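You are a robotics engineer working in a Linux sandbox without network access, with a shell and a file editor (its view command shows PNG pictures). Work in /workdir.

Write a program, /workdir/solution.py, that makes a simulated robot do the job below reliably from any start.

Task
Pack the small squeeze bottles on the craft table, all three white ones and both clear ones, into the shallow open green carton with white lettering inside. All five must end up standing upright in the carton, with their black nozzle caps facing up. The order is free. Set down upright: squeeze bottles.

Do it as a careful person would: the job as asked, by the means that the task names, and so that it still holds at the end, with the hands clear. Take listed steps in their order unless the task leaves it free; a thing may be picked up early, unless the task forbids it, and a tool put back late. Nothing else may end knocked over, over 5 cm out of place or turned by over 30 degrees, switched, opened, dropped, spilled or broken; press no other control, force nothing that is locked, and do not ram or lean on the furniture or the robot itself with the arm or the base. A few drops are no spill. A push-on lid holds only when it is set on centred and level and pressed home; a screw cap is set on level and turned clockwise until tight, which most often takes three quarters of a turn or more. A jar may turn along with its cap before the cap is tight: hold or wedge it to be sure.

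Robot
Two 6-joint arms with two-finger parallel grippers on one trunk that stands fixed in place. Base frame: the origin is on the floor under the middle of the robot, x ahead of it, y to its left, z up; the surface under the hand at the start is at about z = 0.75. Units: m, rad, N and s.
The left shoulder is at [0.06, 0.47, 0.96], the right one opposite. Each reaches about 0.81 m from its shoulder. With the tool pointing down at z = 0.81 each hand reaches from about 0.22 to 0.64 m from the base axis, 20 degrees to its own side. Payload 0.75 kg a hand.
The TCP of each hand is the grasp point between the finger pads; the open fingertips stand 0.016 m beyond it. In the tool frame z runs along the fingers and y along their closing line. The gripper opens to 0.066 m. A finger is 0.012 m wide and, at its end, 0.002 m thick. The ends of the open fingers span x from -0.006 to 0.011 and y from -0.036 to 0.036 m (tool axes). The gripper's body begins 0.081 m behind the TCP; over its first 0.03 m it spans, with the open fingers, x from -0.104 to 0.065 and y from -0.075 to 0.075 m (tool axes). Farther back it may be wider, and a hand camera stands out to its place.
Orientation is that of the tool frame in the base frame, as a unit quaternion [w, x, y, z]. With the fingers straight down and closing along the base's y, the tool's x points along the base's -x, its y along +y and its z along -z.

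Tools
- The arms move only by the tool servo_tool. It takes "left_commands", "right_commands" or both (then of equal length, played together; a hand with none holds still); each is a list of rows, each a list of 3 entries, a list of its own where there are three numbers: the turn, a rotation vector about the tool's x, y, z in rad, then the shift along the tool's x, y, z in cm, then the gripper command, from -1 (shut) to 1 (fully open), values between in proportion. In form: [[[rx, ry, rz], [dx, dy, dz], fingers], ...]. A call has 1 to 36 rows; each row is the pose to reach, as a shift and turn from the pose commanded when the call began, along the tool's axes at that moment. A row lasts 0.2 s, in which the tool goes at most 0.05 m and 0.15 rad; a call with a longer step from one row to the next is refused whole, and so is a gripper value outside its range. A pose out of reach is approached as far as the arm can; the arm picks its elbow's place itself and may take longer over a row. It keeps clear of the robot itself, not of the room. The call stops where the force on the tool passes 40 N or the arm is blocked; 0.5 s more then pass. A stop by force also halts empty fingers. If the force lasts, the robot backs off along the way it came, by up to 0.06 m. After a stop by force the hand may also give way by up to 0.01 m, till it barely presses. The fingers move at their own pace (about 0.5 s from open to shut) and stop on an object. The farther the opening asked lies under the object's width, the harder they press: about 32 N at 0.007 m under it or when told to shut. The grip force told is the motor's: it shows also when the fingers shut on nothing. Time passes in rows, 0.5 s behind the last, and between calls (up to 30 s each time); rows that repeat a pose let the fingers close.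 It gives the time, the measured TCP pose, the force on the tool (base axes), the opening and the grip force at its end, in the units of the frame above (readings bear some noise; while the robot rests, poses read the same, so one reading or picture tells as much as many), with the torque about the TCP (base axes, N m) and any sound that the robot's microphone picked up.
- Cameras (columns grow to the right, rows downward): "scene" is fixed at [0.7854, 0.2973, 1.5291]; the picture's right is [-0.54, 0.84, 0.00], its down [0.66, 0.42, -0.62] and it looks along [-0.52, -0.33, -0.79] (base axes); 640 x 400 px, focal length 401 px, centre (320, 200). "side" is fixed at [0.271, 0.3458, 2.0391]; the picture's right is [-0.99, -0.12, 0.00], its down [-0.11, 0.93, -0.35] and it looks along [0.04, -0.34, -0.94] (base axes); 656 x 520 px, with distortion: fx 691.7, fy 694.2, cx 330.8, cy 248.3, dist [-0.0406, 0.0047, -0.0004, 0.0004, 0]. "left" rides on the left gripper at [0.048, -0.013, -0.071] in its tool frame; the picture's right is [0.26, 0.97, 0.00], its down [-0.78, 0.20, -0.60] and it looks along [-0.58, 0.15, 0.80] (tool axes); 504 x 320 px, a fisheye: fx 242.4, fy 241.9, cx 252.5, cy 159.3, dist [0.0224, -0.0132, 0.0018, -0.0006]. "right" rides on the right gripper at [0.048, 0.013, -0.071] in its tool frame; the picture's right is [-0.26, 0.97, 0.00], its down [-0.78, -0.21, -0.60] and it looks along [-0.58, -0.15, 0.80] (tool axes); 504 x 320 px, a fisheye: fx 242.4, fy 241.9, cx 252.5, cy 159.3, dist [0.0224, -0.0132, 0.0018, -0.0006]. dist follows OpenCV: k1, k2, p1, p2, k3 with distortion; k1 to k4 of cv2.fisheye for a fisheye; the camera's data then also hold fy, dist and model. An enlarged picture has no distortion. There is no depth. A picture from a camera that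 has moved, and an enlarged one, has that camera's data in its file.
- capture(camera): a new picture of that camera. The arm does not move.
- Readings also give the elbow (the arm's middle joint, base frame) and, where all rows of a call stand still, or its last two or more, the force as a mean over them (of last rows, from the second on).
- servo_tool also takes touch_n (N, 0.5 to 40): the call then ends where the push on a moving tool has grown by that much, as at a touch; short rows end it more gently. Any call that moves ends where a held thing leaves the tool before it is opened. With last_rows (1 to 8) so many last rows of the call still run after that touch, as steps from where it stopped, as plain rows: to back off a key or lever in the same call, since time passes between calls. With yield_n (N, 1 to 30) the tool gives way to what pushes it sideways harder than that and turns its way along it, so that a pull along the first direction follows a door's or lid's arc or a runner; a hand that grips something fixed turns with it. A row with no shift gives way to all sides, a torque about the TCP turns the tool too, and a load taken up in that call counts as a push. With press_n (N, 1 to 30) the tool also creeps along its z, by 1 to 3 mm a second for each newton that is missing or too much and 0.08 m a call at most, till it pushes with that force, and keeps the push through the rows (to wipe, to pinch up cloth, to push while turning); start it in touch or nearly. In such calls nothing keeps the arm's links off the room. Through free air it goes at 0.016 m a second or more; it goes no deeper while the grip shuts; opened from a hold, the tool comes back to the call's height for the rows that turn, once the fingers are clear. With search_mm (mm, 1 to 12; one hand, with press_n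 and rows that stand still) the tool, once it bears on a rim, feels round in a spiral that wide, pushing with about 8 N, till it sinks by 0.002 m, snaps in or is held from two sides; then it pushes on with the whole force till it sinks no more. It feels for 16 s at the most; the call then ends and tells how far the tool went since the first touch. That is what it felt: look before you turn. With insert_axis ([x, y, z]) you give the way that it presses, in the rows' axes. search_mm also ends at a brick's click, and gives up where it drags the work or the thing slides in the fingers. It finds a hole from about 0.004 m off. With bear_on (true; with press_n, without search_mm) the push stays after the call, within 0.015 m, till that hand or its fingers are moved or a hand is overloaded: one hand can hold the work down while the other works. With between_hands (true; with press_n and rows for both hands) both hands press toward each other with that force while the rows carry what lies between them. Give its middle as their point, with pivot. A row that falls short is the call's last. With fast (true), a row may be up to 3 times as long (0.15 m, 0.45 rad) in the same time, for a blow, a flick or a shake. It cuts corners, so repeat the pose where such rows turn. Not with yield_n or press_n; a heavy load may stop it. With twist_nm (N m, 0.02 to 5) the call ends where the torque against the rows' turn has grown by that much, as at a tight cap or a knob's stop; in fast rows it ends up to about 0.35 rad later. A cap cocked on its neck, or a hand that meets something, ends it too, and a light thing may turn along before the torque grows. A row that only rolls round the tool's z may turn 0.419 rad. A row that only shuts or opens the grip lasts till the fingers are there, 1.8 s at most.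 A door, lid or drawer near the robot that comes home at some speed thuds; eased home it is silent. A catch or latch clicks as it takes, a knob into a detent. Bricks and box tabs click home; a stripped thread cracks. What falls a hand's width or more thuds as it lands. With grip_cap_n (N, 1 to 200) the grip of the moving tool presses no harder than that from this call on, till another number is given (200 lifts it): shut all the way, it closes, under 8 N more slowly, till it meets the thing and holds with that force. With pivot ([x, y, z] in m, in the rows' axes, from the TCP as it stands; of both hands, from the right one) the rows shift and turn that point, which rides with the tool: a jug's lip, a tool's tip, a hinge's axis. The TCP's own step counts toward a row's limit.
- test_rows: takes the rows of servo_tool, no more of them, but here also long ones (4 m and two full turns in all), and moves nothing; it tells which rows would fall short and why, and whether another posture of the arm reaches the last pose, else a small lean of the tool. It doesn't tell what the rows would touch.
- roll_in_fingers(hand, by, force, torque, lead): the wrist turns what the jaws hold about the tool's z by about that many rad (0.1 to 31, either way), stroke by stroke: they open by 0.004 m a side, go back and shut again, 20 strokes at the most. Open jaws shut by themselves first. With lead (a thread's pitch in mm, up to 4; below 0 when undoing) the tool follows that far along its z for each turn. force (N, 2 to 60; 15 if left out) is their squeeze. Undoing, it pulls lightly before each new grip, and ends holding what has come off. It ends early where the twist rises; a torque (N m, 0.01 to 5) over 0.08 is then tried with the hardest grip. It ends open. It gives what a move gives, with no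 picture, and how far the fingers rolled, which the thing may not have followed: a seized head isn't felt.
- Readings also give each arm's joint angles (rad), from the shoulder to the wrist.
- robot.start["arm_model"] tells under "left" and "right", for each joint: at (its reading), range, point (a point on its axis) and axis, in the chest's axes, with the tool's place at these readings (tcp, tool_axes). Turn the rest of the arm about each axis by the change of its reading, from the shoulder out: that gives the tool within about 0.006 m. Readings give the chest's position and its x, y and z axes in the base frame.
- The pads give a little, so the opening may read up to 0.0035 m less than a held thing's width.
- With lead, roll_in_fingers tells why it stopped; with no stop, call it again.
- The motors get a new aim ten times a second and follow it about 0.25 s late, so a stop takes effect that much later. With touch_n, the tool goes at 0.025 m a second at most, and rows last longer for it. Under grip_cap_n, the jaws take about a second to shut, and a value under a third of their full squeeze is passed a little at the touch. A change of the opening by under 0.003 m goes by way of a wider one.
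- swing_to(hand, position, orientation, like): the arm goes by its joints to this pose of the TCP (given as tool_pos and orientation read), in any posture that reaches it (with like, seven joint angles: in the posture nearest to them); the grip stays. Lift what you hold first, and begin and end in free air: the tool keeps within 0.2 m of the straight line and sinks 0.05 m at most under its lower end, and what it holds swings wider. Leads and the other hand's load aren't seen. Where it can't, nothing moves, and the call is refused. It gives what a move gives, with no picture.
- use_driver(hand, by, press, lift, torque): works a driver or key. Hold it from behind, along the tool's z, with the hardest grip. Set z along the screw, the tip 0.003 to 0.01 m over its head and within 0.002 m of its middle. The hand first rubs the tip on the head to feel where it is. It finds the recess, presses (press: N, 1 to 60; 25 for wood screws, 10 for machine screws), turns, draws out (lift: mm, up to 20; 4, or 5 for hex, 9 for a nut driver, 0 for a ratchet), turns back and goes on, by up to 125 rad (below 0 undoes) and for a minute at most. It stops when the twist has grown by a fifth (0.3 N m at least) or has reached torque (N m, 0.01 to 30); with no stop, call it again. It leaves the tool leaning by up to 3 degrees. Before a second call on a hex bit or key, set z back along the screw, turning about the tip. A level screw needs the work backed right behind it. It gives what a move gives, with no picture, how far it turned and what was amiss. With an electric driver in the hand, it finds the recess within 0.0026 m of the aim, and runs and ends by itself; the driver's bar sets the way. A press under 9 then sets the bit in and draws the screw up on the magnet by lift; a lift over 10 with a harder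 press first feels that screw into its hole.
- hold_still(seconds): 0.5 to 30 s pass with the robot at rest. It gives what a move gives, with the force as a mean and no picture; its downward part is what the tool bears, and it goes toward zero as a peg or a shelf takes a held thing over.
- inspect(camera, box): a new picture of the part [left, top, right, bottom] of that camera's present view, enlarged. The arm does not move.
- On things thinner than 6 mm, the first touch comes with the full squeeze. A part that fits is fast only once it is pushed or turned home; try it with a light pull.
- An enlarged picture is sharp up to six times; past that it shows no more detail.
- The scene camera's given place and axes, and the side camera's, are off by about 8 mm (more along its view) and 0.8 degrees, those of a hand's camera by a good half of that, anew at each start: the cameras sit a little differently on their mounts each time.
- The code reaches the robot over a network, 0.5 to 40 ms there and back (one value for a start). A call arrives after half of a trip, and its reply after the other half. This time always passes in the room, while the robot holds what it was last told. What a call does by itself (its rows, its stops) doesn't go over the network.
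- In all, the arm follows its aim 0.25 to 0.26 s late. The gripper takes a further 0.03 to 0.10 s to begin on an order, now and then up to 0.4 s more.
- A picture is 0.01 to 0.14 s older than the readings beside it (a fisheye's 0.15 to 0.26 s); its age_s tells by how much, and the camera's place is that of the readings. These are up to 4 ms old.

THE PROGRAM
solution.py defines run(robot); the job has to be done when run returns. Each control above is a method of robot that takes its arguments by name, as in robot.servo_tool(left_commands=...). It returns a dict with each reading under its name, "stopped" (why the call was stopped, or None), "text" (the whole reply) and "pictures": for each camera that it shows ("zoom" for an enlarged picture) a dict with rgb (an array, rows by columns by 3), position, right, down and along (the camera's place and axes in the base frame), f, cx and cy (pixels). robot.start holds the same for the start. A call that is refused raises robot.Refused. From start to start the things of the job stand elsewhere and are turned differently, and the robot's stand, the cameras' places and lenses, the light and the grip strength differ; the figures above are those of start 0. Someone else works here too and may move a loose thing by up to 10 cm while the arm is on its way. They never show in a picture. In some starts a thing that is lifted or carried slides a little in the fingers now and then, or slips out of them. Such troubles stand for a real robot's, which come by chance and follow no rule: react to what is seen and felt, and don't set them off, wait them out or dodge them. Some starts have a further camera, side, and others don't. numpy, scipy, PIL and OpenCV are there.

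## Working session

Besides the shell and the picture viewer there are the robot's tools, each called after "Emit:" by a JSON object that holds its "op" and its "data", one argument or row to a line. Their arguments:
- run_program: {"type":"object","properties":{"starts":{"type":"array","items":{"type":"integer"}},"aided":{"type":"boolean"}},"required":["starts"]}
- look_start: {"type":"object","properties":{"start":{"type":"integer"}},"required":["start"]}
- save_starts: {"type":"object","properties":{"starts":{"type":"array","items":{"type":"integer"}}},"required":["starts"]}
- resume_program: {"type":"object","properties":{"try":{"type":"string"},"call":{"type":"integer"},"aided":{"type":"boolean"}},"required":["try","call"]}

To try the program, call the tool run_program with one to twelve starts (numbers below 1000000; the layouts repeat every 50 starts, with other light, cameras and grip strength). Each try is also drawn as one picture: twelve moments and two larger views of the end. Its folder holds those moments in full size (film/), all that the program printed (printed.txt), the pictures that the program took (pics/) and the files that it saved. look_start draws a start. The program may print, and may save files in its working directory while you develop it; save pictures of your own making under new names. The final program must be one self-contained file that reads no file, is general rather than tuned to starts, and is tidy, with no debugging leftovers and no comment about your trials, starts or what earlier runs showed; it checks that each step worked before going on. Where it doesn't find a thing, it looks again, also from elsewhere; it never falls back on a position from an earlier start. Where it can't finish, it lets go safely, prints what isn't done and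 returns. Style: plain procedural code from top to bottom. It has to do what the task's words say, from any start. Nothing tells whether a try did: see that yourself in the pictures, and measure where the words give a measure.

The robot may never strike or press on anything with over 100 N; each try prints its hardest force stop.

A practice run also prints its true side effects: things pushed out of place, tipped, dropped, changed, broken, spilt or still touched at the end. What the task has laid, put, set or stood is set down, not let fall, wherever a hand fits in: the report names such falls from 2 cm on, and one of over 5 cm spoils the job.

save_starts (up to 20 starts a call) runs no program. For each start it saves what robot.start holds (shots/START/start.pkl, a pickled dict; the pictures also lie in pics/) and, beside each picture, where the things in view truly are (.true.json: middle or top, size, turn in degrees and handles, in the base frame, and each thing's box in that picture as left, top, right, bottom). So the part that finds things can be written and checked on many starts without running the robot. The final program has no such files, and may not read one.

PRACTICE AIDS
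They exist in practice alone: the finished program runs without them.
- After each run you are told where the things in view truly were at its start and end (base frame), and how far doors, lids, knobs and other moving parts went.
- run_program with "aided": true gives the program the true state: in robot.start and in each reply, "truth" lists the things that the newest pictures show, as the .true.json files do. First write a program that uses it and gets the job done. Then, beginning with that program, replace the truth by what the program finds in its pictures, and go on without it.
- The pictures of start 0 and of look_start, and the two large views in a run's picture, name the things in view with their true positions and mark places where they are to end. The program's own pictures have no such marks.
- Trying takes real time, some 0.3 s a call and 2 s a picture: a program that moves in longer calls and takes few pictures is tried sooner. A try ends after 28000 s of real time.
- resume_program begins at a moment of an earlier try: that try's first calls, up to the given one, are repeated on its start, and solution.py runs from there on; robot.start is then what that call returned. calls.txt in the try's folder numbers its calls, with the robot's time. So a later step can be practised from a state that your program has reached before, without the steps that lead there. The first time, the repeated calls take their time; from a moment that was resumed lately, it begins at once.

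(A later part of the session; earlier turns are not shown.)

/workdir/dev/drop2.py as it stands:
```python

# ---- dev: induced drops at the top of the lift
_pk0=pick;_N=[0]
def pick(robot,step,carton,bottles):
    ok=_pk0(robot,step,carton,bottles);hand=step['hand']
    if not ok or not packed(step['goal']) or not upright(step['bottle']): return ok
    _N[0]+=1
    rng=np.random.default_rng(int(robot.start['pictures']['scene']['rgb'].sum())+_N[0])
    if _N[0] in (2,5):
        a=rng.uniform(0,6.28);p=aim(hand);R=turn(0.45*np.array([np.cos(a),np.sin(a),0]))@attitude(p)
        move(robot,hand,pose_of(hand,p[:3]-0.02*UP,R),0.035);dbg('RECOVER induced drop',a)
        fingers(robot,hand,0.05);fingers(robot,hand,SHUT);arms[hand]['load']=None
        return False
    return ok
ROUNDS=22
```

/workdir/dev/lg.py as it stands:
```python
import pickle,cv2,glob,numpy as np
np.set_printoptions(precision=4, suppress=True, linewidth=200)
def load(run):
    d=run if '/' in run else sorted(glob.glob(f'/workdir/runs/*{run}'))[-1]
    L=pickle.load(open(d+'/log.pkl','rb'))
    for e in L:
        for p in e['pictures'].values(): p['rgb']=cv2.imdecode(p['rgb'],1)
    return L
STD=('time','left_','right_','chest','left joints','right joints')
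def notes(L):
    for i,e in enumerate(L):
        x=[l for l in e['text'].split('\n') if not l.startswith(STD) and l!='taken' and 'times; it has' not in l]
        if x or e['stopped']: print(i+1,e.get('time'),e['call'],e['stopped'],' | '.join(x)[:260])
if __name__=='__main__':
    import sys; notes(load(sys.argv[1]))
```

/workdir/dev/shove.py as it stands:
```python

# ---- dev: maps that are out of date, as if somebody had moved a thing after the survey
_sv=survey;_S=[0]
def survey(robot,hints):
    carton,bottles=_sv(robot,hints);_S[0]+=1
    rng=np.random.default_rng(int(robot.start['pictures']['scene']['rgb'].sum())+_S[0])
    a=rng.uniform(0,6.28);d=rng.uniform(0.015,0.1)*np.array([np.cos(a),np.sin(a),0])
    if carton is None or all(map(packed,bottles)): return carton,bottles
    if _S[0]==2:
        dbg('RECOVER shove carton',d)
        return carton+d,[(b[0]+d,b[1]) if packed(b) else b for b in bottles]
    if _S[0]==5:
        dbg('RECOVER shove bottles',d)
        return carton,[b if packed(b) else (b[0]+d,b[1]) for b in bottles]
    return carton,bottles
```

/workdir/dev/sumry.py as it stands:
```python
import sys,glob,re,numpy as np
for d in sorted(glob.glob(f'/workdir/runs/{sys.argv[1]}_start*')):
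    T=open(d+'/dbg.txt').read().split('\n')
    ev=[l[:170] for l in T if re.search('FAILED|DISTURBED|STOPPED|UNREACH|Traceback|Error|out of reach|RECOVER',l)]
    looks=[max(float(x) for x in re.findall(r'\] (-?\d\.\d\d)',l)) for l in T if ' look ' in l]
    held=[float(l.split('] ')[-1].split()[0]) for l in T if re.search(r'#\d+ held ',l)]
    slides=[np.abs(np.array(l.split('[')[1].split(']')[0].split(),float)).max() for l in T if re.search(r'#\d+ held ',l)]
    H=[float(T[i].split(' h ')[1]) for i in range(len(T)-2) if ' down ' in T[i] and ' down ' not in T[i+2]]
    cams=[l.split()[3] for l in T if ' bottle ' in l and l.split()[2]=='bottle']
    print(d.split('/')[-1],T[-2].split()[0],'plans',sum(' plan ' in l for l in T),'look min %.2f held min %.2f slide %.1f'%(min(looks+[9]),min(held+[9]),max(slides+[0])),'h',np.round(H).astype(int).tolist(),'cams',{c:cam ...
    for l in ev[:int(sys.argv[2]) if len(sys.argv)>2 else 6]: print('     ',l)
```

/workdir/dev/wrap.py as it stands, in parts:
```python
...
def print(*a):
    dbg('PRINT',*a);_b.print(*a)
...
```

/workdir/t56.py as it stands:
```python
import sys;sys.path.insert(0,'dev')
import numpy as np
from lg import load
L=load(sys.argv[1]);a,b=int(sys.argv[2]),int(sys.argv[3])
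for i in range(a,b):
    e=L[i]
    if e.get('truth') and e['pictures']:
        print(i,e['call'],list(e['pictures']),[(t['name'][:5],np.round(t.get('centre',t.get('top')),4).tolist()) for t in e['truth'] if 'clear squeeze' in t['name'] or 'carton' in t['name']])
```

```bash
cd /workdir && awk '/#(8[5-9]|9[0-9]|10[0-9]|11[0-2]) /' runs/029_start129/dbg.txt | cut -c1-170; python t56.py 029_start129 90 114; echo; awk '/#(12[0-9]|13[0-9]) /' runs/029_start33/dbg.txt | cut -c1-200 | tail -12
```

```text
 118.5 #86 held [-0.9  1.   3.4] local [ 8.2 -0.2  7.6] axis [-0.7  1.5] 0.9083 w 0.0335
 119.4 #87 move right [ 0.5245 -0.136   1.0082  0.1064 -0.      0.6283] err [ -0.9   2.  -24.4] F [1.0, 1.6, -8.8] w 0.0335 
 121.5 #88 move right [0.5018 0.0088 0.985  0.8217 0.0061 0.5807] err [-0.  -2.3  1.4] F [-17.8, -21.0, -7.3] w 0.0335 
 122.5 #90 held [ 0.  -0.   0.1] local [ 8.3 -0.2  7.6] axis [ 0.1 -0. ] 0.8836 w 0.0335
 123.5 #91 move right [0.5018 0.0107 0.9635 0.8217 0.0064 0.5787] err [ 1.  -0.5  6.8] F [3.1, 2.8, 6.1] w 0.0335 
 123.5 #92 watch scene 0.2053 0.885 0.8471 
 126.4 #93 move right [0.5019 0.0088 0.8533 0.8217 0.0064 0.5787] err [1.9 1.9 7. ] F [3.2, 2.9, 5.1] w 0.0335 
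 126.4 #94 watch scene 0.5037 0.743 0.7094 
 128.1 #96 held [ 0.1  0.1 -0.1] local [ 8.4 -0.1  7.6] axis [ 0.  -0.4] 0.8821 w 0.0335
 128.1 #96 align right [ 0.2 -0.8 -0.9] [ 0.8 -0.5  0.1] 0.23087232 offset [  7.8  10.9 -12.5]
 128.1 #97 spot scene [-14.6   0.4   0.7] 0.2105
 128.1 #97 goal [ 0.4925 -0.005   0.774 ] local [ 0.023 -0.033]
 129.3 #98 move right [0.5005 0.0066 0.8365 0.8217 0.0051 0.5804] err [1.7 1.3 6.7] F [2.6, 1.9, 5.1] w 0.0335 
 130.2 #99 move right [0.5005 0.0066 0.8305 0.8217 0.0051 0.5804] err [1.9 1.6 7.4] F [2.6, 2.4, 5.2] w 0.0335 
 130.2 #99 down 5.3 h 15.19
 131.2 #100 move right [0.5005 0.0066 0.8245 0.8217 0.0051 0.5804] err [2.2 1.9 7.8] F [2.7, 2.3, 5.0] w 0.0335 
 131.2 #100 down 5.6 h 9.586
 132.1 #101 move right [0.5005 0.0066 0.8185 0.8217 0.0051 0.5804] err [ 3.   2.9 13.7] F [1.0, 1.7, 9.4] w 0.0335 
 132.1 #101 down 0.1 h 9.486
 133.0 #102 move right [0.5005 0.0066 0.8245 0.8217 0.0051 0.5804] err [2.9 3.  7.6] F [-1.2, -1.8, 4.9] w 0.0335 
 134.9 #103 move right [0.5005 0.0066 0.8245 0.8217 0.0051 0.5804] err [2.  1.9 6.3] F [-5.0, -3.8, 4.1] w 0.0605 
 137.4 #104 move right [ 0.456  -0.042   0.94    0.8217  0.0051  0.5804] err [  0.5   1.5 -16.4] F [13.8, 15.5, -4.0] w 0.0605 
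 138.6 #105 move right [ 0.456  -0.042   1.      0.8217  0.0051  0.5804] err [ -1.    0.5 -22.7] F [-1.0, 1.2, -8.8] w 0.0605 
 142.1 #106 move right [ 0.2899 -0.4703  1.06    0.      0.      0.    ] err [ 3.   1.3 -3.1] F [11.6, 2.1, 4.0] w 0.066 
 144.9 #107 move right [ 0.1743 -0.6698  1.06   -1.05    0.      0.    ] err [-0.3  3.5 -6.7] F [-4.5, 9.4, -5.6] w 0.066 
 144.9 #108 carton scene [0.4638 0.0233 0.1882] 0.8566
 144.9 #108 bottle scene [0.3007 0.0094 0.7503]  0.9307 0.9307
 144.9 #108 bottle scene [ 0.3692 -0.2836  0.7504]  0.8972 0.8972
 144.9 #108 bottle scene [0.5273 0.064  0.7742]  0.8284 0.8284
 144.9 #108 bottle scene [0.2339 0.2775 0.7501]  0.7806 0.7806
 144.9 #108 bottle scene [0.5037 0.0106 0.7741]  0.768 0.768
 144.9 #108 plan 2.811 left [ 0.302   0.0069  0.8088 -1.0889  0.      0.3491] [ 0.46    0.0543  0.8325 -0.5437  0.      0.3491]
 148.8 #110 move left [0.2899 0.4697 1.06   0.     0.     0.    ] err [-4.7  0.7 -1.4] F [-9.0, 0.2, -4.4] w 0.0596 
 152.4 #111 move left [ 0.2817  0.0429  0.985  -1.0889  0.      0.3491] err [-0.2  3.9  2.3] F [-6.5, 14.3, -3.0] w 0.0596 
 153.3 #112 move left [ 0.2817  0.0429  0.925  -1.0889  0.      0.3491] err [ 1.6 -0.7  8.8] F [2.2, -2.5, 6.6] w 0.0596 
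91 capture ['scene'] [('green', [0.462, 0.024, 0.768]), ('clear', [0.525, 0.063, 0.818]), ('clear', [0.302, 0.01, 0.794])]
93 capture ['scene'] [('green', [0.462, 0.024, 0.768]), ('clear', [0.525, 0.063, 0.818]), ('clear', [0.302, 0.01, 0.794])]
95 capture ['right'] [('green', [0.462, 0.024, 0.768]), ('clear', [0.525, 0.063, 0.818]), ('clear', [0.302, 0.01, 0.794])]
96 capture ['scene'] [('green', [0.462, 0.024, 0.768]), ('clear', [0.525, 0.063, 0.818]), ('clear', [0.302, 0.01, 0.794])]
107 capture ['scene'] [('green', [0.462, 0.024, 0.768]), ('clear', [0.525, 0.063, 0.818]), ('clear', [0.302, 0.01, 0.794])]
112 capture ['scene'] [('green', [0.462, 0.024, 0.768]), ('clear', [0.525, 0.063, 0.818]), ('clear', [0.302, 0.01, 0.794])]

 189.5 #130 look 0.01 tcp [0.2808 0.1175 0.8436] [-0. -1.  1.][-0. -0. -0.] 0.88 [-0. -1.  1.][ 0.1 -0.1 -0. ] 0.88 [-0. -1.  1.][-0. -0. -0.] 0.88
 190.8 #131 move left [ 0.2833  0.1133  0.8023 -1.0381 -0.      0.1745] err [-0.4  0.3  4.7] F [-3.8, 6.1, 5.2] w 0.0596 
 191.8 #133 look 0.01 tcp [0.283  0.1135 0.8066] [-0. -0.  0.][-0.1  0.  -0. ] 0.89 [-0. -0.  0.][-0.1  0.1 -0. ] 0.89 [-0. -0.  0.][-0.1  0.  -0. ] 0.89
 194.0 #134 move left [ 0.2833  0.1133  0.8023 -1.0381 -0.      0.1745] err [ 0.5 -1.3  4.1] F [-3.8, 5.5, 3.7] w 0.0341 
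 196.9 #135 move left [ 0.2833  0.1133  0.995  -1.0381 -0.      0.1745] err [ -1.    0.1 -14.7] F [-0.2, 1.0, -11.3] w 0.0049 
 196.9 #135 PICK FAILED
 200.0 #136 move left [0.29   0.47   1.0601 0.     0.     0.    ] err [-0.7 -1.9 -3.9] F [-1.2, -2.1, -9.6] w 0.0657 
 202.8 #137 move left [0.1744 0.6695 1.0601 1.05   0.     0.    ] err [-2.8 -3.8 -2.6] F [-4.9, -10.5, -6.9] w 0.0657 
 202.8 #138 carton scene [0.4552 0.0802 0.0927] 0.7067
 202.8 #138 bottle scene [0.2608 0.1228 0.7497]  0.84 0.84
 202.8 #138 bottle scene [0.3764 0.3409 0.7498]  0.7756 0.7756
 202.8 #139 bottle scene [0.5235 0.1206 0.7737]  0.6786 0.7376
```

```bash
cd /workdir && cat dev/v9.py dev/wrap.py dev/res_516.py > solution.py
```

```text
(no output)
```

Emit:
{"op": "resume_program", "data": {
  "try": "018_start516",
  "call": 45,
  "aided": true
}}

```text
start 516: the program ran to its end; ended at 775 s after 412 calls; force stops 0; side effects: none; picture: runs/030_start516/film.png
truly, at the start (base frame, m): white squeeze bottle middle [0.509, -0.105, 0.794], turned -82.0 degrees; green paint carton middle [0.453, 0.056, 0.768], turned 146.0 degrees; clear squeeze bottle middle [0.369, 0.303, 0.794], turned -30.0 degrees; white squeeze bottle middle [0.243, -0.163, 0.794], turned -55.0 degrees; white squeeze bottle middle [0.253, 0.258, 0.794], turned -166.0 degrees; clear squeeze bottle middle [0.388, -0.141, 0.794], turned -75.0 degrees; nozzle cap middle [0.369, 0.303, 0.85], turned -30.0 degrees; nozzle cap middle [0.253, 0.258, 0.85], turned -166.0 degrees; work card middle [0.48, 0.32, 0.75], turned -90.0 degrees; stoneware jar middle [0.455, -0.57, 0.802], turned -180.0 degrees; mug lid middle [0.583, -0.576, 0.88], turned -180.0 degrees; rubber stamp middle [0.59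, 0.3, 0.786], turned -90.0 degrees; bottle cap middle [0.673, -0.623, 0.959], turned 168.0 degrees; blue ink pad middle [0.632, 0.195, 0.756], turned -90.0 degrees; nozzle cap middle [0.509, -0.105, 0.85], turned -82.0 degrees; nozzle cap middle [0.388, -0.141, 0.85], turned -75.0 degrees
truly, at the end (base frame, m): white squeeze bottle middle [0.494, -0.01, 0.818], turned -115.0 degrees; green paint carton middle [0.453, 0.056, 0.768], turned 146.0 degrees; clear squeeze bottle middle [0.469, 0.087, 0.818], turned 29.0 degrees; white squeeze bottle middle [0.531, 0.046, 0.818], turned 88.0 degrees; white squeeze bottle middle [0.416, 0.121, 0.818], turned 141.0 degrees; clear squeeze bottle middle [0.376, 0.071, 0.818], turned -31.0 degrees; hair dryer plug middle [0.475, 0.55, 0.802], turned 0.0 degrees; used round brush middle [0.21, -1.051, 0.841], turned -180.0 degrees
truly, parts that move: dial turns from 0 (shut) to 355 (open) degrees: 0 at the start, 0 to 0 on the way, 0 at the end; dryer switch slides from 0 (shut) to 12 (open) mm: -0 at the start, -0 to -0 on the way, -0 at the end; dryer fan turns from 0 (shut) to 360 (open) degrees: -0.1 at the start, -0.1 to -0.1 on the way, -0.1 at the end
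All 5 bottles stand upright in the carton.
```

```bash
cd /workdir && grep -n " bottle \| aside \| plan \|FAILED" runs/030_start516/dbg.txt | cut -c1-170 | head -32; cat dev/v9.py dev/wrap.py dev/shove.py dev/drop2.py > solution.py
```

```text
6: 107.7 #8 bottle scene [ 0.395  -0.1326  0.7498]  0.8242 0.8242
7: 107.7 #8 bottle scene [ 0.5159 -0.0978  0.75  ]  0.7911 0.7911
8: 107.7 #8 bottle scene [0.3767 0.3148 0.7499]  0.7785 0.7785
9: 107.7 #9 bottle scene [0.2596 0.2689 0.7498]  0.7129 0.7528
29: 173.3 #32 bottle left [ 0.2006 -0.1777  0.7487]  0.4667 0.4667
75: 329.1 #95 bottle scene [ 0.2306 -0.1627  0.7572] [-0.4465 -0.1319  0.885 ] 0.7501 0.7501
76: 329.1 #96 aside 4.632 right (0.05, 0.06) [ 0.2306 -0.1627  0.7572 -0.4465 -0.1319  0.885 ] take [ 0.2051 -0.171   0.814   3.1913 -0.1232  0.3158] goal [ 0.33 -0.06  0
118: 401.4 #141 bottle scene [ 0.3951 -0.1327  0.7498]  0.8276 0.8276
119: 401.4 #141 bottle scene [ 0.5163 -0.0979  0.75  ]  0.7939 0.7939
120: 401.4 #141 bottle scene [0.3767 0.3148 0.7499]  0.7791 0.7791
121: 401.4 #141 bottle scene [ 0.3214 -0.0593  0.75  ]  0.7648 0.7648
122: 401.4 #142 bottle scene [0.2598 0.2694 0.7499]  0.6947 0.7564
123: 401.4 #142 plan 6.531 left [ 0.3234 -0.0606  0.8082 -0.5886  0.      0.6283] [ 0.5367  0.0524  0.8322 -0.9803  0.      0.6283]
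169: 467.0 #190 bottle scene [ 0.395  -0.1328  0.7498]  0.8268 0.8268
170: 467.0 #190 bottle scene [0.5377 0.054  0.774 ]  0.8143 0.8143
171: 467.0 #190 bottle scene [ 0.516  -0.0969  0.75  ]  0.7867 0.7867
172: 467.0 #190 bottle scene [0.3768 0.3149 0.7499]  0.7787 0.7787
173: 467.0 #191 bottle scene [0.2598 0.2694 0.7498]  0.7001 0.7542
174: 467.0 #191 plan 4.86 left [ 0.3795  0.3158  0.8084  0.3299 -0.      0.3491] [ 0.48    0.0905  0.8325 -0.7349  0.      0.3491]
190: 498.2 #211 PICK FAILED
194: 503.1 #215 bottle scene [ 0.395  -0.1327  0.7498]  0.8287 0.8287
195: 503.1 #215 bottle scene [0.5377 0.0539 0.774 ]  0.8141 0.8141
196: 503.1 #215 bottle scene [ 0.5154 -0.0972  0.75  ]  0.7856 0.7856
197: 503.1 #215 bottle scene [0.3755 0.3069 0.7499]  0.7748 0.7748
198: 503.1 #215 bottle scene [0.2596 0.268  0.7499]  0.7281 0.7281
199: 503.1 #215 plan 6.005 left [ 0.3756  0.3041  0.8084 -1.5245  0.      0.3491] [ 0.48    0.0904  0.8325 -0.735   0.      0.3491]
243: 563.6 #261 bottle scene [ 0.395  -0.1326  0.7498]  0.8253 0.8253
244: 563.6 #261 bottle scene [0.5377 0.0538 0.774 ]  0.8114 0.8114
245: 563.6 #261 bottle scene [0.4758 0.0962 0.7739]  0.8027 0.8027
246: 563.6 #261 bottle scene [ 0.516  -0.0972  0.75  ]  0.7869 0.7869
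247: 563.6 #262 bottle scene [0.2597 0.2685 0.7499]  0.7182 0.7559
248: 563.6 #262 plan 4.148 left [ 0.2627  0.2684  0.8083 -0.0048  0.      0.1745] [ 0.4225  0.1281  0.8324 -0.7562  0.      0.1745]
```

Emit:
{"op": "run_program", "data": {
  "starts": [620,623,626,628,631,633],
  "aided": true
}}

```text
start 620: the program ran to its end; ended at 956 s after 586 calls; force stops 0; side effects: medium was dropped, not set down; medium was dropped, not set down; picture: runs/031_start620/film.png
truly, at the start (base frame, m): white squeeze bottle middle [0.416, -0.299, 0.794], turned -89.0 degrees; green paint carton middle [0.41, 0.007, 0.768], turned 10.0 degrees; clear squeeze bottle middle [0.492, 0.168, 0.794], turned -30.0 degrees; white squeeze bottle middle [0.368, -0.164, 0.794], turned 84.0 degrees; white squeeze bottle middle [0.284, 0.307, 0.794], turned -100.0 degrees; clear squeeze bottle middle [0.238, -0.108, 0.794], turned -171.0 degrees; nozzle cap middle [0.368, -0.164, 0.85], turned 84.0 degrees; nozzle cap middle [0.416, -0.299, 0.85], turned -89.0 degrees; nozzle cap middle [0.238, -0.108, 0.85], turned -171.0 degrees; nozzle cap middle [0.284, 0.307, 0.85], turned -100.0 degrees; nozzle cap middle [0.492, 0.168, 0.85], turned -30.0 degrees; spare palette middle [0.555, -0.315, 0.756], turned 180.0 degrees; dial middle [0.5, -0.47, 0.798], turned to 0.0 degrees (shut 0.0, open 355.0); work card middle [0.53, 0.27, 0.75], turned -90.0 degrees; kitchen timer middle [0.5, -0.47, 0.767], turned -90.0 degrees; bottle cap middle [0.673, -0.464, 0.945], turned 170.0 degrees
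truly, at the end (base frame, m): white squeeze bottle middle [0.345, -0.045, 0.818], turned 110.0 degrees; green paint carton middle [0.405, -0.005, 0.768], turned 9.0 degrees; clear squeeze bottle middle [0.401, 0.024, 0.818], turned -34.0 degrees; white squeeze bottle middle [0.433, -0.037, 0.818], turned -166.0 degrees; white squeeze bottle middle [0.332, 0.013, 0.818], turned -139.0 degrees; clear squeeze bottle middle [0.476, 0.038, 0.818], turned 76.0 degrees; stoneware jar middle [0.493, -0.613, 0.802], turned 168.0 degrees
truly, parts that move: dial turns from 0 (shut) to 355 (open) degrees: 0 at the start, 0 to 8.8 on the way, -0 at the end; dryer switch slides from 0 (shut) to 12 (open) mm: -0 at the start, -0 to -0 on the way, -0 at the end; dryer fan turns from 0 (shut) to 360 (open) degrees: -0.1 at the start, -0.1 to -0.1 on the way, -0.1 at the end
All 5 bottles stand upright in the carton.

start 623: the program ran to its end; ended at 634 s after 422 calls; force stops 0; side effects: medium was dropped, not set down; dropper was dropped, not set down; picture: runs/031_start623/film.png
truly, at the start (base frame, m): white squeeze bottle middle [0.594, -0.19, 0.794], turned -57.0 degrees; green paint carton middle [0.568, -0.009, 0.768], turned -68.0 degrees; clear squeeze bottle middle [0.445, 0.249, 0.794], turned -126.0 degrees; white squeeze bottle middle [0.362, -0.26, 0.794], turned 40.0 degrees; white squeeze bottle middle [0.368, 0.129, 0.794], turned 87.0 degrees; clear squeeze bottle middle [0.351, -0.135, 0.794], turned -139.0 degrees; nozzle cap middle [0.351, -0.135, 0.85], turned -138.0 degrees; nozzle cap middle [0.362, -0.26, 0.85], turned 40.0 degrees; nozzle cap middle [0.368, 0.129, 0.85], turned 87.0 degrees; nozzle cap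 middle [0.445, 0.249, 0.85], turned -126.0 degrees; nozzle cap middle [0.594, -0.19, 0.85], turned -57.0 degrees
truly, at the end (base frame, m): white squeeze bottle middle [0.623, -0.06, 0.818], turned 14.0 degrees; green paint carton middle [0.569, -0.009, 0.768], turned -68.0 degrees; clear squeeze bottle middle [0.516, 0.042, 0.818], turned 52.0 degrees; white squeeze bottle middle [0.565, -0.084, 0.818], turned 51.0 degrees; white squeeze bottle middle [0.576, 0.061, 0.818], turned 48.0 degrees; clear squeeze bottle middle [0.543, -0.02, 0.818], turned -98.0 degrees
truly, parts that move: dial turns from 0 (shut) to 355 (open) degrees: 0 at the start, 0 to 0 on the way, 0 at the end
All 5 bottles stand upright in the carton.

start 626: the program ran to its end; ended at 911 s after 574 calls; force stops 0; side effects: medium was dropped, not set down; dropper was dropped, not set down; picture: runs/031_start626/film.png
truly, at the start (base frame, m): white squeeze bottle middle [0.434, -0.248, 0.794], turned 3.0 degrees; green paint carton middle [0.604, -0.058, 0.768], turned -78.0 degrees; clear squeeze bottle middle [0.416, 0.046, 0.794], turned 63.0 degrees; white squeeze bottle middle [0.357, -0.278, 0.794], turned -158.0 degrees; white squeeze bottle middle [0.306, 0.164, 0.794], turned -21.0 degrees; clear squeeze bottle middle [0.461, -0.079, 0.794], turned -147.0 degrees; nozzle cap middle [0.416, 0.046, 0.85], turned 63.0 degrees; nozzle cap middle [0.306, 0.164, 0.85], turned -21.0 degrees; nozzle cap middle [0.357, -0.278, 0.85], turned -158.0 degrees; nozzle cap middle [0.434, -0.248, 0.85], turned 3.0 degrees; nozzle cap middle [0.461, -0.079, 0.85], turned -147.0 degrees; work card middle [0.53, 0.27, 0.75], turned -90.0 degrees; spare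 palette middle [0.555, -0.315, 0.756], turned 180.0 degrees; dial middle [0.5, -0.47, 0.798], turned to 0.0 degrees (shut 0.0, open 355.0); rubber stamp middle [0.64, 0.25, 0.786], turned -90.0 degrees; kitchen timer middle [0.5, -0.47, 0.767], turned -90.0 degrees
truly, at the end (base frame, m): white squeeze bottle middle [0.591, -0.134, 0.818], turned 57.0 degrees; green paint carton middle [0.605, -0.058, 0.768], turned -78.0 degrees; clear squeeze bottle middle [0.657, -0.115, 0.818], turned 67.0 degrees; white squeeze bottle middle [0.578, -0.064, 0.818], turned -100.0 degrees; white squeeze bottle middle [0.562, 0.009, 0.818], turned -161.0 degrees; clear squeeze bottle middle [0.633, -0.023, 0.818], turned 9.0 degrees; stoneware jar middle [0.505, -0.62, 0.802], turned 180.0 degrees
truly, parts that move: dial turns from 0 (shut) to 355 (open) degrees: 0 at the start, 0 to 0 on the way, 0 at the end; dryer switch slides from 0 (shut) to 12 (open) mm: -0 at the start, -0 to -0 on the way, -0 at the end
All 5 bottles stand upright in the carton.

start 628: the program ran to its end; ended at 845 s after 518 calls; force stops 0; side effects: medium was dropped, not set down; dropper was dropped, not set down; picture: runs/031_start628/film.png
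truly, at the start (base frame, m): white squeeze bottle middle [0.595, -0.032, 0.794], turned 108.0 degrees; green paint carton middle [0.492, 0.131, 0.768], turned -105.0 degrees; clear squeeze bottle middle [0.337, 0.256, 0.794], turned -92.0 degrees; white squeeze bottle middle [0.349, -0.188, 0.794], turned -175.0 degrees; white squeeze bottle middle [0.277, 0.186, 0.794], turned 133.0 degrees; clear squeeze bottle middle [0.263, -0.072, 0.794], turned -165.0 degrees; nozzle cap middle [0.263, -0.072, 0.85], turned -165.0 degrees; nozzle cap middle [0.349, -0.188, 0.85], turned -175.0 degrees; nozzle cap middle [0.277, 0.186, 0.85], turned 133.0 degrees; nozzle cap middle [0.337, 0.256, 0.85], turned -92.0 degrees; nozzle cap middle [0.595, -0.032, 0.85], turned 108.0 degrees; spare palette middle [0.555, -0.215, 0.756], turned 180.0 degrees; dial middle [0.5, -0.37, 0.798], turned to 0.0 degrees (shut 0.0, open 355.0); kitchen timer middle [0.5, -0.37, 0.767], turned -90.0 degrees; bottle cap middle [0.673, -0.364, 0.945], turned 170.0 degrees; work card middle [0.53, 0.37, 0.75], turned -90.0 degrees
truly, at the end (base frame, m): white squeeze bottle middle [0.507, 0.057, 0.818], turned 112.0 degrees; green paint carton middle [0.493, 0.13, 0.768], turned -104.0 degrees; clear squeeze bottle middle [0.48, 0.199, 0.818], turned 58.0 degrees; white squeeze bottle middle [0.442, 0.084, 0.818], turned 2.0 degrees; white squeeze bottle middle [0.463, 0.136, 0.818], turned 128.0 degrees; clear squeeze bottle middle [0.534, 0.14, 0.818], turned -114.0 degrees; used round brush middle [0.259, -1.001, 0.841], turned -180.0 degrees; used filbert brush middle [0.262, -1.019, 0.836], turned 180.0 degrees; hair dryer plug middle [0.525, 0.6, 0.802], turned 0.0 degrees; brown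 brush pot middle [0.28, -1.01, 0.802], turned 180.0 degrees
truly, parts that move: dial turns from 0 (shut) to 355 (open) degrees: 0 at the start, 0 to 0 on the way, 0 at the end
All 5 bottles stand upright in the carton.

start 631: the program ran to its end; ended at 591 s after 395 calls; force stops 0; side effects: medium was dropped, not set down; medium was dropped, not set down; picture: runs/031_start631/film.png
truly, at the start (base frame, m): white squeeze bottle middle [0.297, -0.008, 0.794], turned -30.0 degrees; green paint carton middle [0.463, 0.046, 0.768], turned -119.0 degrees; clear squeeze bottle middle [0.51, 0.279, 0.794], turned 142.0 degrees; white squeeze bottle middle [0.292, -0.24, 0.794], turned 8.0 degrees; white squeeze bottle middle [0.315, 0.402, 0.794], turned -73.0 degrees; clear squeeze bottle middle [0.269, 0.078, 0.794], turned -93.0 degrees; nozzle cap middle [0.297, -0.008, 0.85], turned -30.0 degrees; nozzle cap middle [0.269, 0.078, 0.85], turned -93.0 degrees; nozzle cap middle [0.292, -0.24, 0.85], turned 8.0 degrees; nozzle cap middle [0.315, 0.402, 0.85], turned -73.0 degrees; nozzle cap middle [0.51, 0.279, 0.85], turned 142.0 degrees; spare palette middle [0.505, -0.215, 0.756], turned 180.0 degrees; work card middle [0.48, 0.37, 0.75], turned -90.0 degrees; dial middle [0.45, -0.37, 0.798], turned to 0.0 degrees (shut 0.0, open 355.0); rubber stamp middle [0.59, 0.35, 0.786], turned -90.0 degrees; kitchen timer middle [0.45, -0.37, 0.767], turned -90.0 degrees
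truly, at the end (base frame, m): white squeeze bottle middle [0.406, 0.007, 0.818], turned -59.0 degrees; green paint carton middle [0.464, 0.046, 0.768], turned -119.0 degrees; clear squeeze bottle middle [0.438, 0.061, 0.818], turned 161.0 degrees; white squeeze bottle middle [0.474, -0.006, 0.818], turned -52.0 degrees; white squeeze bottle middle [0.504, 0.049, 0.818], turned -151.0 degrees; clear squeeze bottle middle [0.472, 0.12, 0.818], turned -82.0 degrees; hair dryer plug middle [0.475, 0.6, 0.802], turned 0.0 degrees; used round brush middle [0.209, -1.001, 0.841], turned -180.0 degrees; used flat brush middle [0.205, -1.01, 0.846], turned 180.0 degrees; stoneware jar middle [0.455, -0.52, 0.802], turned 180.0 degrees; used filbert brush middle [0.212, -1.019, 0.836], turned 180.0 degrees; brown brush pot middle [0.23, -1.01, 0.802], turned 180.0 degrees
truly, parts that move: dial turns from 0 (shut) to 355 (open) degrees: 0 at the start, 0 to 0 on the way, 0 at the end; dryer switch slides from 0 (shut) to 12 (open) mm: -0 at the start, -0 to -0 on the way, -0 at the end; dryer fan turns from 0 (shut) to 360 (open) degrees: -0.1 at the start, -0.1 to -0.1 on the way, -0.1 at the end
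All 5 bottles stand upright in the carton.

start 633: the program ran to its end; ended at 714 s after 467 calls; force stops 0; side effects: medium was dropped, not set down; medium was dropped, not set down; picture: runs/031_start633/film.png
truly, at the start (base frame, m): white squeeze bottle middle [0.473, -0.058, 0.794], turned 140.0 degrees; green paint carton middle [0.469, 0.073, 0.768], turned 5.0 degrees; clear squeeze bottle middle [0.555, 0.271, 0.794], turned 151.0 degrees; white squeeze bottle middle [0.308, -0.122, 0.794], turned -135.0 degrees; white squeeze bottle middle [0.394, 0.328, 0.794], turned -99.0 degrees; clear squeeze bottle middle [0.281, 0.113, 0.794], turned -86.0 degrees; nozzle cap middle [0.394, 0.328, 0.85], turned -99.0 degrees; nozzle cap middle [0.308, -0.122, 0.85], turned -135.0 degrees; nozzle cap middle [0.473, -0.058, 0.85], turned 140.0 degrees; nozzle cap middle [0.555, 0.271, 0.85], turned 151.0 degrees; nozzle cap middle [0.281, 0.113, 0.85], turned -86.0 degrees; work card middle [0.53, 0.37, 0.75], turned -90.0 degrees; rubber stamp middle [0.64, 0.35, 0.786], turned -90.0 degrees; hair dryer cord middle [0.604, 0.49, 0.769]; hair dryer plug middle [0.525, 0.6, 0.802], turned 0.0 degrees; spare palette middle [0.555, -0.215, 0.756], turned 180.0 degrees
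truly, at the end (base frame, m): white squeeze bottle middle [0.407, 0.037, 0.818], turned 151.0 degrees; green paint carton middle [0.47, 0.073, 0.768], turned 5.0 degrees; clear squeeze bottle middle [0.502, 0.041, 0.818], turned 161.0 degrees; white squeeze bottle middle [0.534, 0.112, 0.818], turned -131.0 degrees; white squeeze bottle middle [0.4, 0.1, 0.818], turned -152.0 degrees; clear squeeze bottle middle [0.467, 0.105, 0.818], turned -99.0 degrees; used round brush middle [0.259, -1.001, 0.841], turned -180.0 degrees; used filbert brush middle [0.262, -1.019, 0.836], turned 180.0 degrees; brown brush pot middle [0.28, -1.01, 0.802], turned 180.0 degrees; hair dryer plug middle [0.525, 0.6, 0.802], turned 0.0 degrees
truly, parts that move: dial turns from 0 (shut) to 355 (open) degrees: 0 at the start, 0 to 0 on the way, 0 at the end; dryer switch slides from 0 (shut) to 12 (open) mm: -0 at the start, -0 to -0 on the way, -0 at the end; dryer fan turns from 0 (shut) to 360 (open) degrees: -0.1 at the start, -0.1 to -0.1 on the way, -0.1 at the end
All 5 bottles stand upright in the carton.
```

```bash
cd /workdir; python dev/sumry.py 031 0; grep -n " aside \| plan \|FAILED\|RECOVER\|STOPPED\|DISTURBED" runs/031_start620/dbg.txt | cut -c1-230; cat > t68.py <<'E'
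import sys;sys.path.insert(0,'dev')
import numpy as np,pickle
L=pickle.load(open('runs/'+sys.argv[1]+'/log.pkl','rb'));last={}
for i,e in enumerate(L):
    if not e.get('truth') or not e['pictures']: continue
    for t in e['truth']:
        if 'squeeze' in t['name'] or 'cap' in t['name'] or 'centre' not in t: continue
        v=np.r_[t['centre'],t.get('yaw',0)/1000]
        if t['name'] in last and np.abs(v-last[t['name']][1]).max()>0.0025 and np.abs(v-last[t['name']][1]).max()<0.3: print(last[t['name']][0],'->',i,t['name'],last[t['name']][1],v)
        last[t['name']]=(i,v)
E
python t68.py 031_start620
```

```text
031_start620 955.7 plans 9 look min 0.27 held min 0.25 slide 13.4 h [11, 5, 1, -5, 1, 0, 4, 0, 2] cams {'scene': 93}
031_start623 633.5 plans 8 look min 0.79 held min 0.81 slide 3.9 h [2, 9, 1, 1, -5, 2, 1] cams {'scene': 55}
031_start626 902.4 plans 9 look min 0.70 held min 0.55 slide 8.0 h [-1, 3, 15, -2, 0, 0, -4, -4, 2] cams {'scene': 79}
031_start628 835.8 plans 9 look min 0.43 held min 0.21 slide 3.3 h [0, -9, -5, 0, 1, 2, 1, 0] cams {'scene': 70, 'side': 1}
031_start631 591.1 plans 10 look min 0.77 held min 0.80 slide 3.7 h [1, -6, 1, 1, 1, -1] cams {'scene': 60}
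031_start633 713.6 plans 8 look min 0.54 held min 0.16 slide 5.5 h [1, -3, 10, 1, 1, 3, 1, 1] cams {'scene': 65, 'side': 1}
25:  42.8 #23 plan 4.019 right [ 0.2205 -0.0971  0.808   2.4671  0.      0.6283] [ 0.468  -0.0056  0.8322  1.1104  0.      0.6283]
69:  94.3 #65 PUT FAILED
78: 103.3 #70 RECOVER shove carton [ 0.0731 -0.054   0.    ]
79: 103.3 #70 plan 6.221 right [0. 0. 0. 0. 0. 0.] [ 0.5363 -0.074   0.8322  0.1717  0.      0.6283]
86: 125.1 #79 DISTURBED [0.3881 0.0018 0.1501]
87: 125.1 #79 PUT FAILED
96: 133.3 #84 plan 3.425 right [0. 0. 0. 0. 0. 0.] [0.4531 0.0462 0.8322 0.6588 0.     0.6283]
130: 177.7 #111 plan 2.247 right [ 0.353  -0.1546  0.8083  0.041   0.      0.3491] [ 0.4173 -0.0245  0.8325  0.8945  0.      0.3491]
145: 211.4 #130 RECOVER induced drop 5.647
148: 215.1 #132 PICK FAILED
158: 221.5 #137 RECOVER shove bottles [-0.0807 -0.0522  0.    ]
159: 221.5 #138 aside 10.4 right (0.05, 0.06) [ 0.2711 -0.1999  0.7681 -0.619  -0.7843 -0.0408] take [ 0.2418 -0.237   0.7732  0.9027  0.      0.0409] goal [ 0.4669 -0.2138  0.768  -0.7374  0.6755  0.    ] put [-0.7416  0.0046  0.
164: 237.9 #143 DISTURBED [0.3879 0.0025 0.1476]
165: 237.9 #143 PICK FAILED
175: 245.2 #149 aside 17.43 right (0.05, 0.06) [ 0.3516 -0.1476  0.768  -0.6173 -0.7858 -0.0389] take [ 0.3183 -0.1931  0.773   0.9153  0.2613  0.6511] goal [ 0.48 -0.18  0.75  0.    0.    1.  ] put [-1.2287  0.     -0.9599]
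181: 265.8 #156 PICK FAILED
191: 274.4 #162 aside 21.39 right (0.05, 0.06) [ 0.3519 -0.1477  0.7678 -0.6194 -0.7844 -0.0327] take [ 0.3185 -0.1931  0.7732  0.9111  0.2614  0.6447] goal [ 0.48 -0.18  0.75  0.    0.    1.  ] put [-1.2287  0.     -0.9599]
197: 295.0 #169 PICK FAILED
207: 303.7 #175 aside 31.37 right (0.05, 0.06) [ 0.3519 -0.1477  0.7679 -0.6201 -0.7836 -0.0365] take [ 0.3184 -0.1931  0.7731  0.9111  0.2613  0.6487] goal [ 0.48 -0.18  0.75  0.    0.    1.  ] put [-1.2287  0.     -0.9599]
213: 324.5 #182 PICK FAILED
223: 333.3 #188 aside 13.37 right (0.05, 0.06) [ 0.3519 -0.1476  0.768  -0.6176 -0.7856 -0.037 ] take [ 0.3227 -0.1848  0.7732  0.9046 -0.0003  0.037 ] goal [ 0.5169 -0.2138  0.768  -0.7374  0.6755  0.    ] put [-0.7416  0.005   0
268: 407.6 #232 aside 8.168 right (0.05, 0.06) [ 0.5071 -0.2085  0.7646 -0.7147  0.6989  0.027 ] take [ 0.4649 -0.1673  0.7713  2.3672 -0.005  -0.4093] goal [ 0.33 -0.24  0.75  0.    0.    1.  ] put [-0.8658 -0.      1.1345]
279: 439.2 #247 STOPPED stopped in row 2 (right hand): the force on the tool changed by as much as was asked; the commanded pose now lies on the row's line, as far along as the tool got
319: 496.3 #280 plan 2.34 right [ 0.3428 -0.2262  0.8084 -0.3298  0.      0.3491] [ 0.4177 -0.0251  0.8325  0.6327 -0.      0.3491]
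368: 557.5 #325 plan 1.528 left [ 0.4802  0.1694  0.8084 -0.6212  0.      0.3491] [ 0.3852  0.0334  0.8325 -0.6702  0.      0.3491]
420: 620.2 #373 plan 1.063 right [ 0.3989 -0.2868  0.8082  0.4951  0.      0.1745] [ 0.3503 -0.0358  0.8324  0.4603  0.      0.1745]
436: 652.3 #393 RECOVER induced drop 3.716
439: 656.0 #395 PICK FAILED
449: 662.4 #402 aside 6.548 right (0.05, 0.06) [ 0.3532 -0.3359  0.7682  0.4023 -0.915  -0.0297] take [ 0.3784 -0.3934  0.7692 -1.1567  0.0032 -0.8151] goal [ 0.43 -0.18  0.75  0.    0.    1.  ] put [1.7115 0.     0.7854]
460: 692.0 #417 STOPPED stopped in row 2 (right hand): the force on the tool changed by as much as was asked; the commanded pose now lies on the row's line, as far along as the tool got
462: 692.0 #417 PICK FAILED
473: 705.4 #425 aside 10.53 right (0.05, 0.06) [ 0.3536 -0.3365  0.7682  0.4001 -0.916  -0.0291] take [ 0.3787 -0.394   0.7692 -1.159   0.0032 -0.8145] goal [ 0.43 -0.18  0.75  0.    0.    1.  ] put [1.7115 0.     0.7854]
484: 734.3 #440 STOPPED stopped in row 2 (right hand): the force on the tool changed by as much as was asked; the commanded pose now lies on the row's line, as far along as the tool got
486: 734.3 #440 PICK FAILED
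497: 747.4 #449 aside 11.78 right (0.05, 0.06) [ 0.353  -0.3364  0.7684  0.403  -0.9146 -0.033 ] take [ 0.3766 -0.3901  0.7735  1.9857 -0.0032  0.8184] goal [ 0.28 -0.18  0.75  0.    0.    1.  ] put [-0.1259  0.     -0.7854]
546: 829.8 #496 plan 1.098 left [ 0.2762  0.3136  0.8083  0.4108 -0.      0.1745] [ 0.3179  0.0241  0.8324 -0.2652  0.      0.1745]
595: 889.6 #541 plan 0.9016 right [ 0.2794 -0.1875  0.8083  1.1697  0.      0.1745] [ 0.3252 -0.038   0.8324  1.2802  0.      0.1745]
47 -> 47 clear plastic cup [ 0.813 -0.124  0.809  0.18 ] [ 0.813 -0.124  0.805  0.18 ]
47 -> 47 clear plastic cup [ 0.813 -0.124  0.805  0.18 ] [ 0.813 -0.124  0.801  0.18 ]
47 -> 49 clear plastic cup [ 0.813 -0.124  0.801  0.18 ] [ 0.813 -0.124  0.809  0.18 ]
49 -> 49 clear plastic cup [ 0.813 -0.124  0.809  0.18 ] [ 0.813 -0.124  0.805  0.18 ]
49 -> 49 clear plastic cup [ 0.813 -0.124  0.805  0.18 ] [ 0.813 -0.124  0.801  0.18 ]
54 -> 68 green paint carton [0.41  0.007 0.768 0.01 ] [ 0.404 -0.005  0.768  0.009]
49 -> 76 clear plastic cup [ 0.813 -0.124  0.801  0.18 ] [ 0.813 -0.124  0.809  0.18 ]
76 -> 76 clear plastic cup [ 0.813 -0.124  0.809  0.18 ] [ 0.813 -0.124  0.805  0.18 ]
76 -> 76 clear plastic cup [ 0.813 -0.124  0.805  0.18 ] [ 0.813 -0.124  0.801  0.18 ]
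76 -> 76 clear plastic cup [ 0.813 -0.124  0.801  0.18 ] [ 0.813 -0.124  0.798  0.18 ]
76 -> 76 clear plastic cup [ 0.813 -0.124  0.798  0.18 ] [ 0.813 -0.124  0.794  0.18 ]
76 -> 76 clear plastic cup [ 0.813 -0.124  0.794  0.18 ] [ 0.813 -0.124  0.79   0.18 ]
76 -> 78 clear plastic cup [ 0.813 -0.124  0.79   0.18 ] [ 0.813 -0.124  0.809  0.18 ]
78 -> 78 clear plastic cup [ 0.813 -0.124  0.809  0.18 ] [ 0.813 -0.124  0.805  0.18 ]
78 -> 78 clear plastic cup [ 0.813 -0.124  0.805  0.18 ] [ 0.813 -0.124  0.801  0.18 ]
78 -> 78 clear plastic cup [ 0.813 -0.124  0.801  0.18 ] [ 0.813 -0.124  0.798  0.18 ]
78 -> 78 clear plastic cup [ 0.813 -0.124  0.798  0.18 ] [ 0.813 -0.124  0.794  0.18 ]
78 -> 78 clear plastic cup [ 0.813 -0.124  0.794  0.18 ] [ 0.813 -0.124  0.79   0.18 ]
78 -> 90 clear plastic cup [ 0.813 -0.124  0.79   0.18 ] [ 0.813 -0.124  0.809  0.18 ]
90 -> 90 clear plastic cup [ 0.813 -0.124  0.809  0.18 ] [ 0.813 -0.124  0.805  0.18 ]
90 -> 92 clear plastic cup [ 0.813 -0.124  0.805  0.18 ] [ 0.813 -0.124  0.809  0.18 ]
92 -> 92 clear plastic cup [ 0.813 -0.124  0.809  0.18 ] [ 0.813 -0.124  0.805  0.18 ]
215 -> 215 craft stick [ 0.737 -0.394  0.8    0.145] [ 0.741 -0.393  0.8    0.117]
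215 -> 217 craft stick [ 0.741 -0.393  0.8    0.117] [ 0.737 -0.394  0.8    0.145]
217 -> 217 craft stick [ 0.737 -0.394  0.8    0.145] [ 0.741 -0.393  0.8    0.117]
92 -> 236 clear plastic cup [ 0.813 -0.124  0.805  0.18 ] [ 0.813 -0.124  0.809  0.18 ]
236 -> 236 clear plastic cup [ 0.813 -0.124  0.809  0.18 ] [ 0.813 -0.124  0.805  0.18 ]
236 -> 238 clear plastic cup [ 0.813 -0.124  0.805  0.18 ] [ 0.813 -0.124  0.809  0.18 ]
238 -> 238 clear plastic cup [ 0.813 -0.124  0.809  0.18 ] [ 0.813 -0.124  0.805  0.18 ]
238 -> 242 clear plastic cup [ 0.813 -0.124  0.805  0.18 ] [ 0.813 -0.124  0.809  0.18 ]
242 -> 245 clear plastic cup [ 0.813 -0.124  0.809  0.18 ] [ 0.813 -0.124  0.783  0.18 ]
245 -> 248 clear plastic cup [ 0.813 -0.124  0.783  0.18 ] [ 0.813 -0.124  0.779  0.18 ]
217 -> 248 craft stick [ 0.741 -0.393  0.8    0.117] [ 0.737 -0.394  0.8    0.145]
248 -> 254 clear plastic cup [ 0.813 -0.124  0.779  0.18 ] [ 0.813 -0.124  0.809  0.18 ]
248 -> 260 craft stick [ 0.737 -0.394  0.8    0.145] [ 0.727 -0.41   0.8    0.174]
262 -> 262 craft stick [ 0.727 -0.41   0.8    0.174] [ 0.731 -0.407  0.8    0.146]
262 -> 264 craft stick [ 0.731 -0.407  0.8    0.146] [ 0.727 -0.41   0.8    0.174]
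264 -> 264 craft stick [ 0.727 -0.41   0.8    0.174] [ 0.731 -0.407  0.8    0.146]
264 -> 292 craft stick [ 0.731 -0.407  0.8    0.146] [ 0.727 -0.41   0.8    0.174]
295 -> 295 craft stick [ 0.727 -0.41   0.8    0.174] [ 0.731 -0.407  0.8    0.146]
295 -> 299 craft stick [ 0.731 -0.407  0.8    0.146] [ 0.727 -0.41   0.8    0.174]
389 -> 389 craft stick [ 0.727 -0.41   0.8    0.174] [ 0.731 -0.407  0.8    0.146]
389 -> 389 craft stick [ 0.731 -0.407  0.8    0.146] [ 0.737 -0.394  0.8    0.145]
412 -> 415 stoneware jar [ 0.488 -0.598  0.813 -0.178] [ 0.473 -0.572  0.809 -0.169]
431 -> 435 stoneware jar [ 0.492 -0.615  0.802  0.16 ] [ 0.487 -0.597  0.811  0.161]
435 -> 438 stoneware jar [ 0.487 -0.597  0.811  0.161] [ 0.474 -0.565  0.811  0.172]
438 -> 445 stoneware jar [ 0.474 -0.565  0.811  0.172] [ 0.493 -0.613  0.802  0.168]
468 -> 472 craft stick [ 0.728 -0.424  0.8    0.178] [ 0.727 -0.41   0.8    0.174]
```

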